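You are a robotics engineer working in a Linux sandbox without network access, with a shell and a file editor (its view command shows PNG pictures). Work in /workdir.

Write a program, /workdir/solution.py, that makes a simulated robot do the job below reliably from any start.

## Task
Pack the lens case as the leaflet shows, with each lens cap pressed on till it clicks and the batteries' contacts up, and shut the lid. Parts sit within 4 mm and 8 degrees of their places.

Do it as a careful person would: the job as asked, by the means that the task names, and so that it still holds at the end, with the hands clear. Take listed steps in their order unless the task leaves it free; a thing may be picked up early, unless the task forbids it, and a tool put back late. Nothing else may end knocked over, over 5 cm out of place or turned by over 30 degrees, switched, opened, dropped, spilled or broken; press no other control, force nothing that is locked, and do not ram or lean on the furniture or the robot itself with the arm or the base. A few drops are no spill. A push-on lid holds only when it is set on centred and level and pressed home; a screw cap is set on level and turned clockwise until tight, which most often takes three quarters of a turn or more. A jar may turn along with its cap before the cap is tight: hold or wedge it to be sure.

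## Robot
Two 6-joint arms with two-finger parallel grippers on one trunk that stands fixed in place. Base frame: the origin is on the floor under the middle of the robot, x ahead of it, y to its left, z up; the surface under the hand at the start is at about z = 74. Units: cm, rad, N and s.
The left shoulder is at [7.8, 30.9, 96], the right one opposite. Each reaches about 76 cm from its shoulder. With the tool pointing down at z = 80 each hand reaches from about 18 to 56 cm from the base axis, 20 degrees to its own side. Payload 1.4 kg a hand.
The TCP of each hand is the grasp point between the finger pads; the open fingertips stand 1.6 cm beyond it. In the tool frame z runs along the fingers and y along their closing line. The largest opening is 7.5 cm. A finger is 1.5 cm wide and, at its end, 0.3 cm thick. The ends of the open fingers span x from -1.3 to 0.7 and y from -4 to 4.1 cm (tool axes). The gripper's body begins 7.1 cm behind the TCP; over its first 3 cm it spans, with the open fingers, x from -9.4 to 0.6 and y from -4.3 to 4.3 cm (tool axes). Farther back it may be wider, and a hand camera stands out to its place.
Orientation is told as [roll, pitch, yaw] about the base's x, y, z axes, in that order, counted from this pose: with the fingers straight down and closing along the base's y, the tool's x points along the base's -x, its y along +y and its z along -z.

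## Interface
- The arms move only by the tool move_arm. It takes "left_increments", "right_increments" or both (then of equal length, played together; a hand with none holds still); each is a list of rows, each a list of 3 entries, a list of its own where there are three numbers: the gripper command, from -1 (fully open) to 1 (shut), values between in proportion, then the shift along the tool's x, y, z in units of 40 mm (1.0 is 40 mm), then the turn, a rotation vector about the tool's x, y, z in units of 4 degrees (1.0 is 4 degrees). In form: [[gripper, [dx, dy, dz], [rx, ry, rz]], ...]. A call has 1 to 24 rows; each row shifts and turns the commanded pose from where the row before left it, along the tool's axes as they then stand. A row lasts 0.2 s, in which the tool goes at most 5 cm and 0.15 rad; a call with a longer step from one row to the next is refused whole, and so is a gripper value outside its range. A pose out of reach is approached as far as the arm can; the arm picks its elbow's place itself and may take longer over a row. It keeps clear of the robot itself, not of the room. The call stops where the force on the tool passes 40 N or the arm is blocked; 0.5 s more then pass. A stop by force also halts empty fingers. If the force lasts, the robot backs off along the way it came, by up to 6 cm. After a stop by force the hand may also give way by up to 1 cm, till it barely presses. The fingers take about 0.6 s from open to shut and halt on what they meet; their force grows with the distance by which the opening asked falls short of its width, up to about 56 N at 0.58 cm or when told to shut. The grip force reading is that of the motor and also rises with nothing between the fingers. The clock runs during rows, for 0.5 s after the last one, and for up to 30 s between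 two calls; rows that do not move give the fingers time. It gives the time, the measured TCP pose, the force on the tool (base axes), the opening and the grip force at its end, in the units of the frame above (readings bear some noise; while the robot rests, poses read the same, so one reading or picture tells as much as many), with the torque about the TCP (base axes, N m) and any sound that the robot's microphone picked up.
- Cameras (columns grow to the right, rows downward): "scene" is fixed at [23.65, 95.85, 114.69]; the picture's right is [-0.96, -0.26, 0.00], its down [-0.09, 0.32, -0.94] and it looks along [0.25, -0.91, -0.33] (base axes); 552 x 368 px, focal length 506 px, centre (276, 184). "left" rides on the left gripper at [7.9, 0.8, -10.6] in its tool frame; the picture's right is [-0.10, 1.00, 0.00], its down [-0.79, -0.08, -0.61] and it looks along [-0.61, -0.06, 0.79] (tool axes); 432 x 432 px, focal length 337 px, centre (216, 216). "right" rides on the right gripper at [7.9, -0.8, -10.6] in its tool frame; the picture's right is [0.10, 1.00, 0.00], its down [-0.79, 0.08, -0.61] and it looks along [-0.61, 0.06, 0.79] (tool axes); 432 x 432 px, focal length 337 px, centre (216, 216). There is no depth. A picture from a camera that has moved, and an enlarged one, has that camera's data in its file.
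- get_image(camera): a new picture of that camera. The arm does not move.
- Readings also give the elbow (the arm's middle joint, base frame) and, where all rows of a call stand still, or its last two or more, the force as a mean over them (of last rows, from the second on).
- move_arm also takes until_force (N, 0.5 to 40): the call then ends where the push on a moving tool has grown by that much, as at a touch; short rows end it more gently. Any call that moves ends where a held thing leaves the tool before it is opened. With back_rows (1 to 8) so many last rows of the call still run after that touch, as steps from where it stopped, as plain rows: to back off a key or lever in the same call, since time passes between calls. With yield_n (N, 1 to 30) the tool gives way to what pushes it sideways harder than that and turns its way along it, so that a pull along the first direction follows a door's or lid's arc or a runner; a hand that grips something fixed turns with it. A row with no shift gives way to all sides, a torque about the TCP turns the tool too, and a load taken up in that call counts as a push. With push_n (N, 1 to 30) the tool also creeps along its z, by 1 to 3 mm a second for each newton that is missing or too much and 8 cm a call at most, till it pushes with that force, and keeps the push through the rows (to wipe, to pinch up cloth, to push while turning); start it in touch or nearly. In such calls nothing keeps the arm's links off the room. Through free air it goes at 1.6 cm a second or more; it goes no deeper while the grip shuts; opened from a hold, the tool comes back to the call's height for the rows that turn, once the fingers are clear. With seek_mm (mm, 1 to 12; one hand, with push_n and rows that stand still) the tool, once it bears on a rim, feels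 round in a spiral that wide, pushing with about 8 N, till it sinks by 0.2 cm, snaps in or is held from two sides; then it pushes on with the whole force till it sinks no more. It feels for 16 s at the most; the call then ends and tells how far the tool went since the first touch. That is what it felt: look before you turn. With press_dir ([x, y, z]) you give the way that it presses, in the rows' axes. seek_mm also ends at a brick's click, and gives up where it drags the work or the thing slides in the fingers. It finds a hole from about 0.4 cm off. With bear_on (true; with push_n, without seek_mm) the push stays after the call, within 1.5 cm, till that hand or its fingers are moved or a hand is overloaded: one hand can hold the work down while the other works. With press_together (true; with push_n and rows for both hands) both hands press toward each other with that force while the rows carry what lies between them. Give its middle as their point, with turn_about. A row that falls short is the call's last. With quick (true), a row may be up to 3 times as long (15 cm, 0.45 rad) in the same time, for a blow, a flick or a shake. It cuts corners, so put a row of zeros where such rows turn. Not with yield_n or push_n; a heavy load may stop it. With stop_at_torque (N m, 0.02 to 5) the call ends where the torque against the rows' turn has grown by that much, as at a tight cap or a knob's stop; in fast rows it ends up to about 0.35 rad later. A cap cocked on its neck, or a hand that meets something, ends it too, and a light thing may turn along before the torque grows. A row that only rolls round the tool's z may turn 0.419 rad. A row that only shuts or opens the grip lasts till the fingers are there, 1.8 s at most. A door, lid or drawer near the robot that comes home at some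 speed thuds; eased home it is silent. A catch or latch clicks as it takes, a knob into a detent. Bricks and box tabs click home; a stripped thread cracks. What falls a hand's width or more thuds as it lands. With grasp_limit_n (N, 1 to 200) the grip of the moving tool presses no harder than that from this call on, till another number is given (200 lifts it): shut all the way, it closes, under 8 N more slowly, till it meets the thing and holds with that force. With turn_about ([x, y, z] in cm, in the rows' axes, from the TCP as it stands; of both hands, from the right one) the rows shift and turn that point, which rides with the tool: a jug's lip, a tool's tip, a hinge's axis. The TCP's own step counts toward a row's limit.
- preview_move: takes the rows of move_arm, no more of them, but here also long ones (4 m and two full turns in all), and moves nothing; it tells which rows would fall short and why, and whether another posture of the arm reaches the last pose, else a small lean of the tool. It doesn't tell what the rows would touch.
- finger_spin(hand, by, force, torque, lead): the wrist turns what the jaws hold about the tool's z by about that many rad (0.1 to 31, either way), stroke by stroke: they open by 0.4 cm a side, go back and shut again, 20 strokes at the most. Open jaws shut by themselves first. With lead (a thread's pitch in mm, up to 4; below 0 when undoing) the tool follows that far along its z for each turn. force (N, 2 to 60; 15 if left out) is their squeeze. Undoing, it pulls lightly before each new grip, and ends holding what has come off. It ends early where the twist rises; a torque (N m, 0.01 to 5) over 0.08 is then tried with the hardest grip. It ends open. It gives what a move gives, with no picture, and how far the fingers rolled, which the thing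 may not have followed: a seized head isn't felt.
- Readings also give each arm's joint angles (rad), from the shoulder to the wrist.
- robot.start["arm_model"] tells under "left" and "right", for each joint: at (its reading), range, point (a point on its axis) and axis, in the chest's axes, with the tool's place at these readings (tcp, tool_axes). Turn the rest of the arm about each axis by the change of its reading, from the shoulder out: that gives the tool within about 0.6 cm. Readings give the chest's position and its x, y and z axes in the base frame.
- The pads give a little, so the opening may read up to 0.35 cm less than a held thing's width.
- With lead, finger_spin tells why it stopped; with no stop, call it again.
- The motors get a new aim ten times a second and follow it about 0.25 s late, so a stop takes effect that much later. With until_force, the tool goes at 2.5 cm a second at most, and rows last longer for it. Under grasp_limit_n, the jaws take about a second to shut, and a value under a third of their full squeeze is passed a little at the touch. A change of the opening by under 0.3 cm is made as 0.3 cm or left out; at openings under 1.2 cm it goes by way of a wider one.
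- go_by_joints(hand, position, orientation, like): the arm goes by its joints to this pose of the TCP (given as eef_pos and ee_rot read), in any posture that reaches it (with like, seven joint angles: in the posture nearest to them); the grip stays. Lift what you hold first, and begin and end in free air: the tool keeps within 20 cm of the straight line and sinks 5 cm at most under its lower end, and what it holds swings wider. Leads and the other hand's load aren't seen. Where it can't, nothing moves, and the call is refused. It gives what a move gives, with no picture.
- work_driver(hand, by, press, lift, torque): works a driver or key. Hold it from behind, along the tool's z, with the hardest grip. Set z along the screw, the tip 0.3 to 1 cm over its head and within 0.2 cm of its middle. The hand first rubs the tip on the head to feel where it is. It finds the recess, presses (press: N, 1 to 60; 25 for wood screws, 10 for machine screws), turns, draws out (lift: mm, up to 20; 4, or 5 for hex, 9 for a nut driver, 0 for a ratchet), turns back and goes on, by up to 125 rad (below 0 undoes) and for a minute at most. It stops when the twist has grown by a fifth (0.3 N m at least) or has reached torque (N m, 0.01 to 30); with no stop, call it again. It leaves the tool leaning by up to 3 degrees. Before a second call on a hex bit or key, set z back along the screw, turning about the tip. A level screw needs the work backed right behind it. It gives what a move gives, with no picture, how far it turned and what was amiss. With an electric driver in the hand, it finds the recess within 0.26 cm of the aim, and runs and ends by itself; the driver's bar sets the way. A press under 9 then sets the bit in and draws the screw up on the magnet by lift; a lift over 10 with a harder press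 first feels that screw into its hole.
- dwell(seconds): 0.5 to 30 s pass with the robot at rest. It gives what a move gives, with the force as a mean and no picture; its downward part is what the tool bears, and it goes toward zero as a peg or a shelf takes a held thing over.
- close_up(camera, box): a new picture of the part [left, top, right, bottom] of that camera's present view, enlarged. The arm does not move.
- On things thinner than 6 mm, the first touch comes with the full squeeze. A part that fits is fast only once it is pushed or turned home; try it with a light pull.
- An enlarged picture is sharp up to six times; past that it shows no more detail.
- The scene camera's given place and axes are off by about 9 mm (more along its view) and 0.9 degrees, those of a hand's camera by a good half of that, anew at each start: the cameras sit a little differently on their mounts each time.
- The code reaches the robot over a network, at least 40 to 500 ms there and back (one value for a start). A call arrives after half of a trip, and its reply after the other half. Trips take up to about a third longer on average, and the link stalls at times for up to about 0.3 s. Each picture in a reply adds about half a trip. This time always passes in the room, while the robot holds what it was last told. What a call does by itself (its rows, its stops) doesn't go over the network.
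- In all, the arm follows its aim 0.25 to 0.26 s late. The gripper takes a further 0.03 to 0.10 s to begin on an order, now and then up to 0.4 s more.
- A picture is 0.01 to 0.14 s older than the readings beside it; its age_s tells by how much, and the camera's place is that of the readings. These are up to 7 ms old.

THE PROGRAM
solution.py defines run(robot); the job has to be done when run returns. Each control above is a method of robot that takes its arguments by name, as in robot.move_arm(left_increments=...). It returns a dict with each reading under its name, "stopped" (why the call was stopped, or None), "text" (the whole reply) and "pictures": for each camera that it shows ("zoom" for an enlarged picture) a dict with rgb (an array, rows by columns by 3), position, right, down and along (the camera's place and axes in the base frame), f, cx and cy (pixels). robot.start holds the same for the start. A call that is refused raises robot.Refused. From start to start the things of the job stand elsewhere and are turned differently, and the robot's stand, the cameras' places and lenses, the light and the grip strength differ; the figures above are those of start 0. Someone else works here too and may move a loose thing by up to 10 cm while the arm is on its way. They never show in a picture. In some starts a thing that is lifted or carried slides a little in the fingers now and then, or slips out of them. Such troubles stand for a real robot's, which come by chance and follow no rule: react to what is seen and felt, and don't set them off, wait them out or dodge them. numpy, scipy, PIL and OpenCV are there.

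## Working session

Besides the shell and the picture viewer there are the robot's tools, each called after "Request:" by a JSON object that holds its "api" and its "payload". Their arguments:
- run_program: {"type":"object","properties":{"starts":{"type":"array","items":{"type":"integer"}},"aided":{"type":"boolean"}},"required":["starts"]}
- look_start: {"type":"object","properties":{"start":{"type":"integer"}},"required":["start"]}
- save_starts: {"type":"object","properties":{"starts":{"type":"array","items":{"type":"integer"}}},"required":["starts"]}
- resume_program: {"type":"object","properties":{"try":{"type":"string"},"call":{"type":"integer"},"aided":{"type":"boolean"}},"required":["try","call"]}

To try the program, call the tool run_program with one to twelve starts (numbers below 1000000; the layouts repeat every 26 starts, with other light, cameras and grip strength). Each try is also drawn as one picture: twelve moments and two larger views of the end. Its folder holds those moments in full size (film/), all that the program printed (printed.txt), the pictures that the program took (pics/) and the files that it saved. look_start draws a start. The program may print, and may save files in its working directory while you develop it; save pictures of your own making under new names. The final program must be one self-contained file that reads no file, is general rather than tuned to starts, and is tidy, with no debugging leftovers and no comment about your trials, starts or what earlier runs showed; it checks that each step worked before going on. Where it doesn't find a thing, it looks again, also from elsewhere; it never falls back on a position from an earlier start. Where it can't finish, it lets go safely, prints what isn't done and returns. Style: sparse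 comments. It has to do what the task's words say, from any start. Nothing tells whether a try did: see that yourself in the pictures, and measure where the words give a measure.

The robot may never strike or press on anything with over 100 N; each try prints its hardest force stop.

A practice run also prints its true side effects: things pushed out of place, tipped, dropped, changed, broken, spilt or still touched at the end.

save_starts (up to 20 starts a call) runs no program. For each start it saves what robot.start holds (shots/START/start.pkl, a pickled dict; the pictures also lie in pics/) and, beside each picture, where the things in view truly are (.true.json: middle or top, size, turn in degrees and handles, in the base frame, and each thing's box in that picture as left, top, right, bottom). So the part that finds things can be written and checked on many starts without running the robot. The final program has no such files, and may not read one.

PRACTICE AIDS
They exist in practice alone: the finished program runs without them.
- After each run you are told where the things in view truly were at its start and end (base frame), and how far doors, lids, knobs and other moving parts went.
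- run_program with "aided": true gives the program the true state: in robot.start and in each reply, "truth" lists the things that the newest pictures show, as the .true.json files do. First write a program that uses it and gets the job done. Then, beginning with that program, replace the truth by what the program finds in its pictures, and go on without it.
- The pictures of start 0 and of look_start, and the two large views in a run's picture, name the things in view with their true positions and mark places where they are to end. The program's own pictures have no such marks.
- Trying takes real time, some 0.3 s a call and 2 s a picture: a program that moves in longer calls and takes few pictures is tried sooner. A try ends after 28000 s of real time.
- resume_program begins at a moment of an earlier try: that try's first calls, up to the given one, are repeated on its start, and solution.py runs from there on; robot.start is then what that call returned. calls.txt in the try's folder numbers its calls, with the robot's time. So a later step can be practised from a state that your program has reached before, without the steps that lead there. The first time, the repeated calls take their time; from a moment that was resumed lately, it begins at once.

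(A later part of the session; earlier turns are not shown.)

View /workdir/view/a.png

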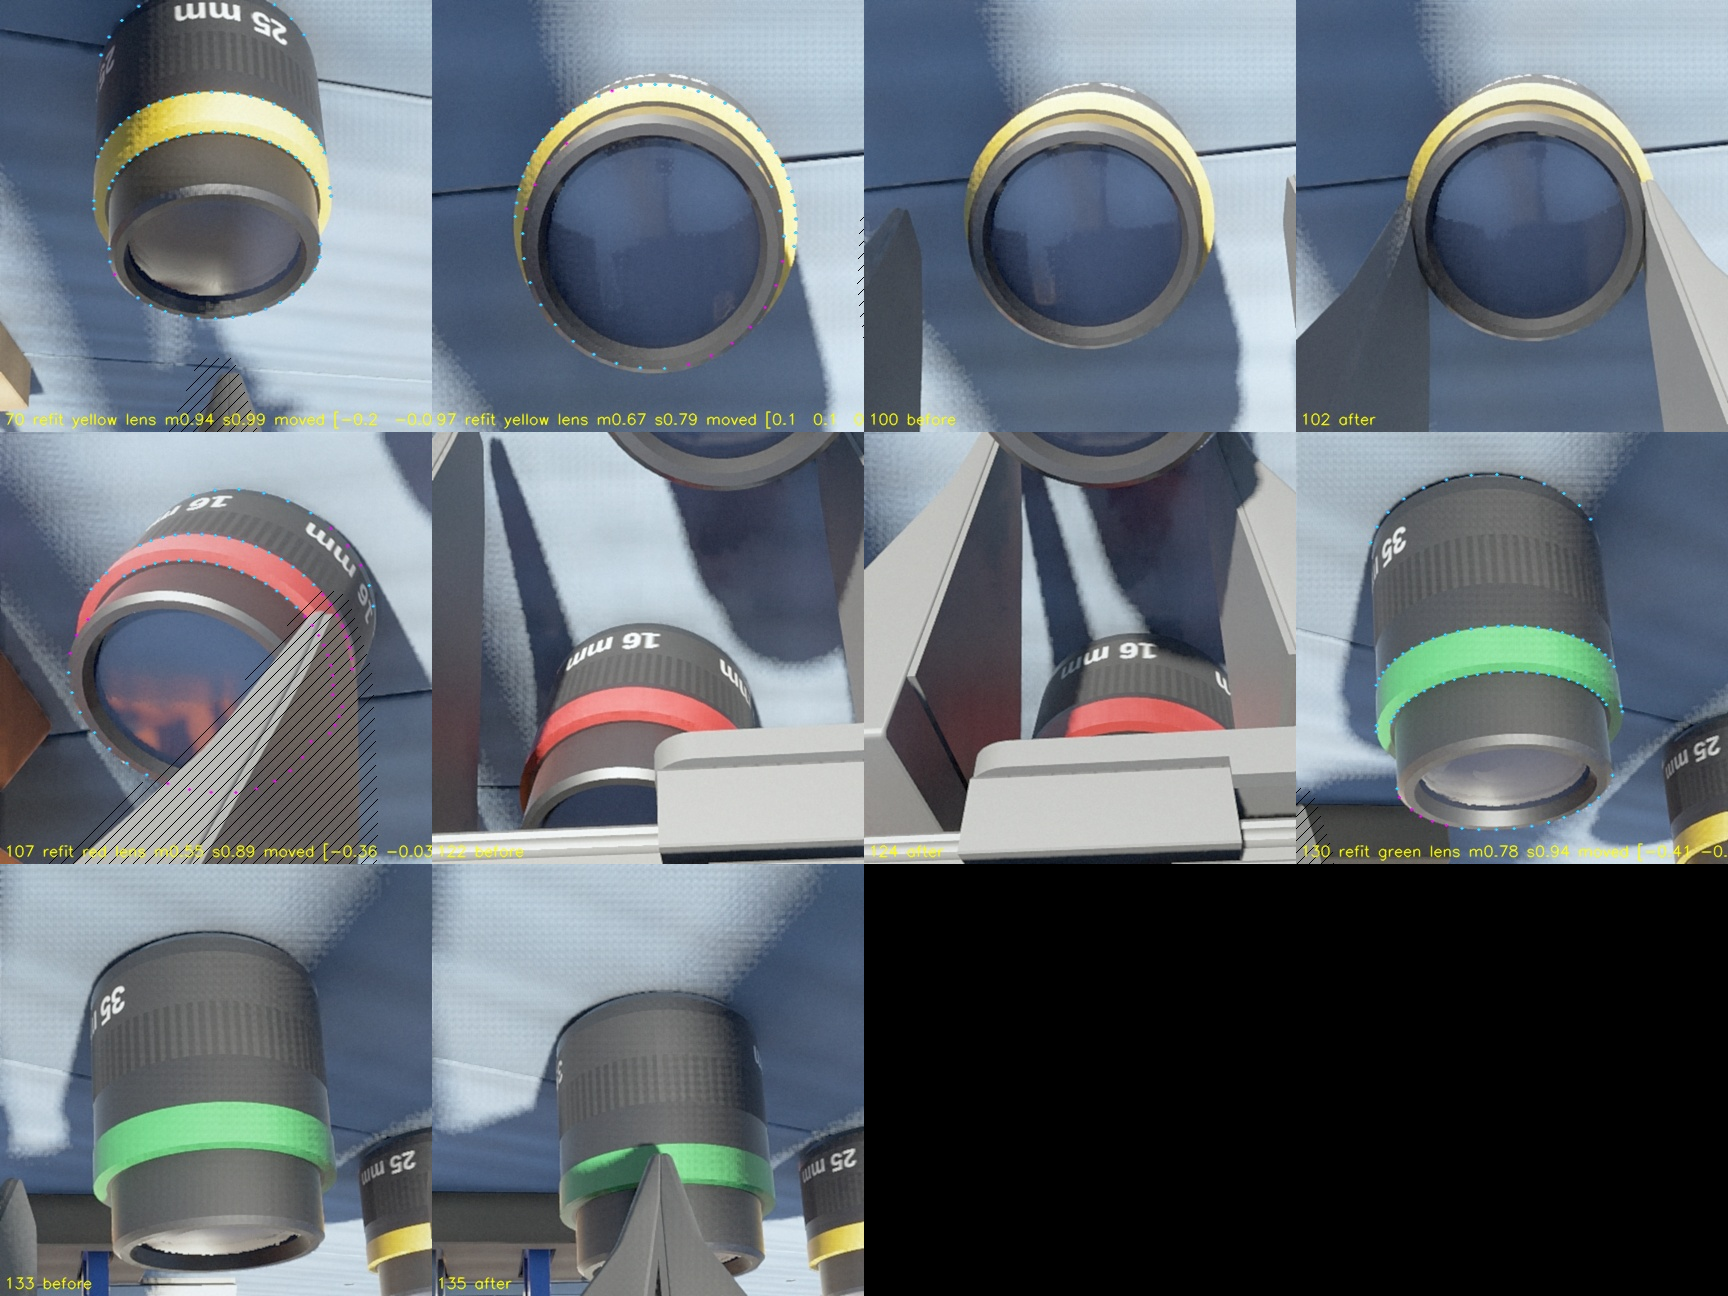

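```bash
cd /workdir; ls; wc -l src/*; cat src/a_geo.py src/b_edges.py
```

```text
dev
pics
runs
shots
solution.py
src
start0
view
  148 src/a_geo.py
  204 src/b_edges.py
  226 src/c_models.py
  286 src/d_world.py
   35 src/e_body.py
  217 src/f_arm.py
  120 src/g_look.py
  186 src/h_plan.py
  255 src/i_hands.py
  274 src/j_job.py
 1951 total
"""Packs the lens case: lenses, caps, filters, batteries, then shuts the lid. Units: cm, rad, N."""
import copy
import heapq
import itertools
from collections import namedtuple

import cv2
import numpy as np
from scipy.spatial.transform import Rotation

cv2.setNumThreads(1)
DEG = np.pi / 180
TABLE = 74.0
EX, EY, EZ = np.eye(3)


# Rigid transforms, as 4 x 4 matrices with any leading axes.

def shift(x=0.0, y=0.0, z=0.0):
    x, y, z = np.broadcast_arrays(x, y, z)
    T = np.zeros(x.shape + (4, 4)) + np.eye(4)
    T[..., 0, 3], T[..., 1, 3], T[..., 2, 3] = x, y, z
    return T


def turn(axis, angle):
    T = np.zeros(np.shape(angle) + (4, 4)) + np.eye(4)
    i, j = (axis + 1) % 3, (axis + 2) % 3
    T[..., i, i] = T[..., j, j] = np.cos(angle)
    T[..., j, i] = np.sin(angle)
    T[..., i, j] = -T[..., j, i]
    return T


def flat(x, y, yaw=0.0, z=TABLE):
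    return shift(x, y, z) @ turn(2, yaw)


def from_twist(v):
    T = shift(*v[:3])
    T[:3, :3] = Rotation.from_rotvec(v[3:]).as_matrix()
    return T


def to_twist(T):
    return np.r_[T[:3, 3], Rotation.from_matrix(T[:3, :3]).as_rotvec()]


def inv(T):
    U = np.zeros_like(T)
    U[..., :3, :3] = np.swapaxes(T[..., :3, :3], -1, -2)
    U[..., :3, 3] = -(U[..., :3, :3] @ T[..., :3, 3:])[..., 0]
    U[..., 3, 3] = 1
    return U


def apply(T, points):
    return points @ np.swapaxes(T[..., :3, :3], -1, -2) + T[..., None, :3, 3]


def yaw_of(T):
    return np.arctan2(T[..., 1, 0], T[..., 0, 0])


def lean_of(T):
    return np.arccos(np.clip(T[..., 2, 2], -1, 1))


def level(T, z):
    return flat(T[..., 0, 3], T[..., 1, 3], yaw_of(T), z)


def wrap(angle, period=2 * np.pi):
    return (angle + period / 2) % period - period / 2


def norm(v):
    return np.sqrt(np.square(v).sum(-1))


def unit(v):
    v = np.asarray(v, float)
    return v / np.maximum(norm(v), 1e-9)[..., None]


def grid(*axes):
    return [a.ravel() for a in np.meshgrid(*axes, indexing='ij')]


def span(half, step):
    n = int(round(half / step))
    return np.arange(-n, n + 1) * step


# Arm kinematics. side is +1 for the left arm and -1 for the right one.
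# Joints: heading, shoulder, elbow, wrist pitch, wrist side, roll.

UPPER, FORE, WRIST, HAND, OFFSET, BEND = 26.4, 25.23, 7.41, 16.64, 4.4, 0.24
Q_LOW = np.array([-1.9, -1.1, BEND + 0.22, -1.5, -1.48, -2.0])
Q_HIGH = np.array([1.9, 1.7, 2.7, 1.5, 1.48, 2.0])
STIFFNESS = np.array([80, 80, 80, 10, 10, 10]) * 100.0
DOWN = np.diag([-1.0, 1.0, -1.0, 1.0])


def links(side, q):
    q = np.moveaxis(np.asarray(q, float), -1, 0)
    upper = shift(6, 30 * side, 96) @ turn(2, q[0]) @ shift(2) @ turn(1, q[1])
    fore = upper @ shift(z=UPPER) @ turn(1, q[2] - BEND)
    wrist = fore @ shift(z=FORE) @ turn(1, q[3] + BEND)
    tool = wrist @ shift(z=WRIST) @ turn(0, q[4]) @ turn(2, q[5]) @ shift(OFFSET, 0, HAND)
    return upper, fore, wrist, tool


def fk(side, q):
    return links(side, q)[3]


def ik(side, T):
    joint = T[..., :3, 3] - T[..., :3, :3] @ [OFFSET, 0, HAND] - [6, 30 * side, 96]
    heading = np.arctan2(joint[..., 1], joint[..., 0])
    M = turn(2, -heading) @ T
    pitch = np.arctan2(M[..., 0, 2], M[..., 2, 2]) % (2 * np.pi)
    r = norm(joint[..., :2]) - 2 - WRIST * np.sin(pitch)
    z = joint[..., 2] - WRIST * np.cos(pitch)
    elbow = np.arccos(np.clip((r * r + z * z - UPPER ** 2 - FORE ** 2) / (2 * UPPER * FORE), -1, 1))
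    shoulder = np.arctan2(r, z) - np.arctan2(FORE * np.sin(elbow), UPPER + FORE * np.cos(elbow))
    return np.stack([heading, shoulder, elbow + BEND, pitch - shoulder - elbow - BEND,
                     -np.arcsin(np.clip(M[..., 1, 2], -1, 1)), np.arctan2(M[..., 1, 0], M[..., 1, 1])], -1)


def slack(q):
    """How far the joints are from their limits; negative where the pose is out of reach."""
    return np.minimum(q - Q_LOW, Q_HIGH - q).min(-1)


def loaded(side, q, force):
    """The joint angles to ask for so that the soft joints, held at q, push with this force."""
    levers = (fk(side, q[..., None, :] + 1e-4 * np.eye(6)) - fk(side, q)[..., None, :, :])[..., :3, 3] / 1e-4
    return q + levers @ force / STIFFNESS


def camera_mount(side):
    along = unit([-0.6097, -0.0593 * side, 0.7904])
    right = unit([-0.0975 * side, 0.9952, 0.0])
    right = unit(right - along * (right @ along))
    T = shift(7.96, 0.765 * side, -10.64)
    T[:3, :3] = np.c_[right, np.cross(along, right), along]
    return T


# Pictures, and models made of edge points that are matched against them.

def lookup(image, u, v):
    u, v = np.atleast_2d(u - 0.5).astype(np.float32), np.atleast_2d(v - 0.5).astype(np.float32)
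    return cv2.remap(image, u, v, cv2.INTER_LINEAR, borderValue=(np.nan,) * 4)


class View:
    """A hand camera's picture as log colour; what the gripper hides is NaN."""

    def __init__(self, picture, arm):
        self.arm, self.q, self.width = arm, arm.q.copy(), arm.width
        self.f, self.centre = picture['f'], np.array([picture['cx'], picture['cy']])
        rgb = np.asarray(picture['rgb'], np.float32)
        self.size = np.array(rgb.shape[1::-1])
        self.log = cv2.GaussianBlur(np.log((rgb + 12) / (330 - rgb)), (0, 0), 0.7)

    @property
    def tool(self):
        return self.arm.tool_at(self.q)

    @property
    def pose(self):
        return self.tool @ self.arm.mount

    def pixels(self, points):
        depth = np.where(points[..., 2:] > 1, points[..., 2:], np.nan)
        return points[..., :2] / depth * self.f + self.centre

    def hide(self, corners, margin):
        """Blanks the outline of a convex body whose corners are given in the camera's frame."""
        points = corners[:, :2] / np.maximum(corners[:, 2:], 0.5) * self.f + self.centre
        hull = cv2.convexHull(np.clip(points, -2e4, 2e4).astype(np.int32))
        mask = np.zeros(self.log.shape[:2], np.uint8)
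        cv2.fillConvexPoly(mask, hull, 1)
        cv2.polylines(mask, [hull], True, 1, max(1, int(2 * margin * self.f)))
        self.log[mask > 0] = np.nan

    def hide_gripper(self, margin=0.012):
        for hull in gripper_hulls(self.width):
            self.hide(apply(inv(self.arm.mount), hull), margin)

    def without(self, solids):
        view = copy.copy(self)
        view.log = self.log.copy()
        for solid in solids:
            view.hide(apply(inv(self.pose), solid.corners()), 0.01)
        return view

    def colours(self, T, points):
        """Log colour at points of a model whose pose in the world is T."""
        uv = np.nan_to_num(self.pixels(apply(inv(self.pose) @ T, points)), nan=-9)
        chunks = [lookup(self.log, *uv[k:k + 30000].T)[0] for k in range(0, len(uv), 30000)]
        return np.vstack(chunks + [np.zeros((0, 3))])


class Edges:
    """Each point has a place, a tangent, a way outward, a face that must be seen, one that must not,
    and the colour step expected from outside to inside (zero where any step will do)."""

    def __init__(self, *pieces):
        self.rows = np.vstack(pieces)
        self.place, self.tangent, self.out, self.front, self.back, self.step = np.split(self.rows, 6, 1)

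    def facing(self, eye):
        ray = unit(eye[..., None, :] - self.place)
        return ((ray * self.front).sum(-1) > 0.12) & ((ray * self.back).sum(-1) <= 0.05)


def edge_rows(*columns):
    return np.hstack(np.broadcast_arrays(*[np.atleast_2d(c) for c in columns]))


def circle(x, y, z, radius, count):
    a = np.arange(count) * 2 * np.pi / count
    out = np.c_[np.cos(a), np.sin(a), 0 * a]
    return out * radius + [x, y, z], np.cross(EZ, out), out


def oblong(x, y, z, length, width, spacing):
    parts = []
    for out, half, across in ((EX, length, width), (EY, width, length)):
        count = max(1, int(round(across / spacing)))
        along = (np.arange(count)[:, None] + 0.5 - count / 2) / count * (across - 0.1)
        for sign in (1, -1):
            tangent = np.cross(EZ, sign * out)
            parts.append(edge_rows([x, y, z] + sign * out * half / 2 + along * tangent, tangent, sign * out))
    return np.split(np.vstack(parts), 3, 1)


def marking(curve, step):
    return edge_rows(*curve, EZ, 0 * EZ, unit(step))


def top_edge(curve, step):
    place, tangent, out = curve
    return edge_rows(place, tangent, unit(out + EZ), EZ, out, unit(step))


def side_edge(curve, step, inside=1):
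    """A level line on an upright face; inside is +1 where the inside lies above it."""
    place, tangent, out = curve
    return edge_rows(place, tangent, inside * unit(out - EZ), out, 0 * EZ, unit(step))


def match(view, model, poses, gap):
    """For each pose in the world, how well the picture shows the model's steps, from -1 to 1."""
    if not len(poses):
        return np.zeros(0)
    channels, which = np.unique(model.step, axis=0, return_inverse=True)
    blur = max(0.3, 0.4 * gap * view.f / np.median(norm(poses[::17, :3, 3] - view.pose[:3, 3])))
    images = [cv2.GaussianBlur(view.log @ c.astype(np.float32) if c.any() else view.log, (0, 0), blur) for c in channels]
    lens = np.array([[view.f, 0, view.centre[0], 0], [0, view.f, view.centre[1], 0], [0, 0, 1, 0]])
    scores = []
    for start in range(0, len(poses), 2000):
        T = inv(view.pose) @ poses[start:start + 2000]
        P, eye = (lens @ T).astype(np.float32), inv(T)[:, :3, 3]
        eye = (eye / norm(eye)[:, None]).astype(np.float32)
        total, count, due = np.zeros((3, len(T)))
        for k, image in enumerate(images):
            pick = which.ravel() == k
            sides = []
            for sign in (-1, 1):
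                X = np.c_[model.place[pick] + sign * gap * model.out[pick], np.ones(pick.sum())].T.astype(np.float32)
                depth = 1 / np.maximum(P[:, 2] @ X, 1e-3)
                sides.append(lookup(image, P[:, 0] @ X * depth, P[:, 1] @ X * depth))
            step = sides[0] - sides[1] if image.ndim == 2 else 0.6 * norm(sides[0] - sides[1]) - 0.05
            facing = (eye @ model.front[pick].T.astype(np.float32) > 0.12) \
                & (eye @ model.back[pick].T.astype(np.float32) <= 0.05)
            seen = facing & (step == step)
            total += np.where(seen, np.clip(step * 3.3, -1, 1), 0).sum(1)
            count += seen.sum(1)
            due += facing.sum(1)
        scores.append(total / (0.65 * count + 0.35 * due + 1e-6))
    return np.concatenate(scores)


def find_edges(view, model, T, reach):
    """Looks up to reach (cm) across each edge of the model, posed at T in the camera's frame."""
    index = np.flatnonzero(model.facing(inv(T)[:3, 3]))
    X = apply(T, model.place[index])
    uv = view.pixels(X)
    along = unit(view.pixels(X + 0.01 * model.tangent[index] @ T[:3, :3].T) - uv)
    normal = np.c_[-along[:, 1], along[:, 0]]
    normal *= np.sign(((view.pixels(X + 0.01 * model.out[index] @ T[:3, :3].T) - uv) * normal).sum(1))[:, None]
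    keep = np.all((uv > 0) & (uv < view.size), 1) & np.isfinite(normal[:, 0])
    index, X, uv, normal = index[keep], X[keep], uv[keep], normal[keep]
    if not len(index):
        return index, uv, normal, np.zeros(0, bool)
    pixels = np.maximum(reach * view.f / X[:, 2], 2.0)
    pitch = np.maximum(pixels / 14, 0.5)
    offsets = np.arange(-17, 18) * pitch[:, None]
    line = lookup(view.log, uv[:, :1] + offsets * normal[:, :1], uv[:, 1:] + offsets * normal[:, 1:])
    step, offsets = line[:, :-4] - line[:, 4:], offsets[:, 3:-3]
    clear = np.isfinite(step[:, 11:20, 0]).all(1)
    step = np.nan_to_num(step)
    size, wanted = norm(step), model.step[index]
    strength = np.where(wanted.any(1)[:, None], (step * wanted[:, None]).sum(2), size)
    before, peak, after = strength[:, :-2], strength[:, 1:-1], strength[:, 2:]
    chroma = np.abs(wanted.sum(1))[:, None] < 0.9
    good = (peak >= before) & (peak > after) & (peak > 0.09) & (np.abs(offsets) <= pixels[:, None]) \
        & (peak > np.where(chroma, 0.15, 0.6) * size[:, 1:-1])
    merit = good * np.sqrt(np.abs(peak)) * np.exp(-0.7 * (offsets / pixels[:, None]) ** 2)
    at = np.arange(len(index)), merit.argmax(1)
    fine = 0.5 * (before[at] - after[at]) / np.minimum(before[at] - 2 * peak[at] + after[at], -1e-6)
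    found = uv + (offsets[at] + np.clip(fine, -1, 1) * pitch)[:, None] * normal
    return index[clear], found[clear], normal[clear], good[at][clear]


class Fit:
    """Moves a model from the pose T (camera frame) onto the picture's edges. The pose is expected at
    prior, with the covariance doubt along and about the model's axes."""

    def __init__(self, view, model, T, reaches, doubt, prior=None):
        prior, firmness = T if prior is None else prior, np.linalg.inv(doubt)
        self.info = np.zeros((6, 6))
        for reach in reaches:
            self.support, self.count, self.seen, self.index = 0.0, 0, 0.0, []
            index, found, normal, good = find_edges(view, model, T, reach)
            if good.sum() < 6:
                break
            place, found, normal = model.place[index[good]], found[good], normal[good]
            for _ in range(3):
                X = apply(T, place)
                scale = view.f / X[:, 2]
                error = np.nan_to_num(((found - view.pixels(X)) * normal).sum(1), nan=99)
                push = np.c_[normal, -(normal * X[:, :2]).sum(1) / X[:, 2]] * scale[:, None] @ T[:3, :3]
                J = np.c_[push, np.cross(place, push)]
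                weight = 0.5 / (np.maximum(reach * scale / 3, 0.6) ** 2 + error ** 2)
                self.info = J.T @ (J * weight[:, None])
                pull = J.T @ (weight * error) - firmness @ to_twist(inv(prior) @ T)
                T = T @ from_twist(np.linalg.solve(self.info + firmness, pull))
            self.index = index[good][np.abs(error) < np.maximum(0.05 * scale, 0.9)]
            self.count = len(self.index)
            self.support = self.count / len(index)
            self.seen = len(index) / max(1, model.facing(inv(T)[:3, 3]).sum())
        self.pose, self.world = T, view.pose @ T
        self.doubt = np.linalg.inv(self.info + firmness)


def doubt(*sigma):
    return np.diag(np.square(sigma))
```

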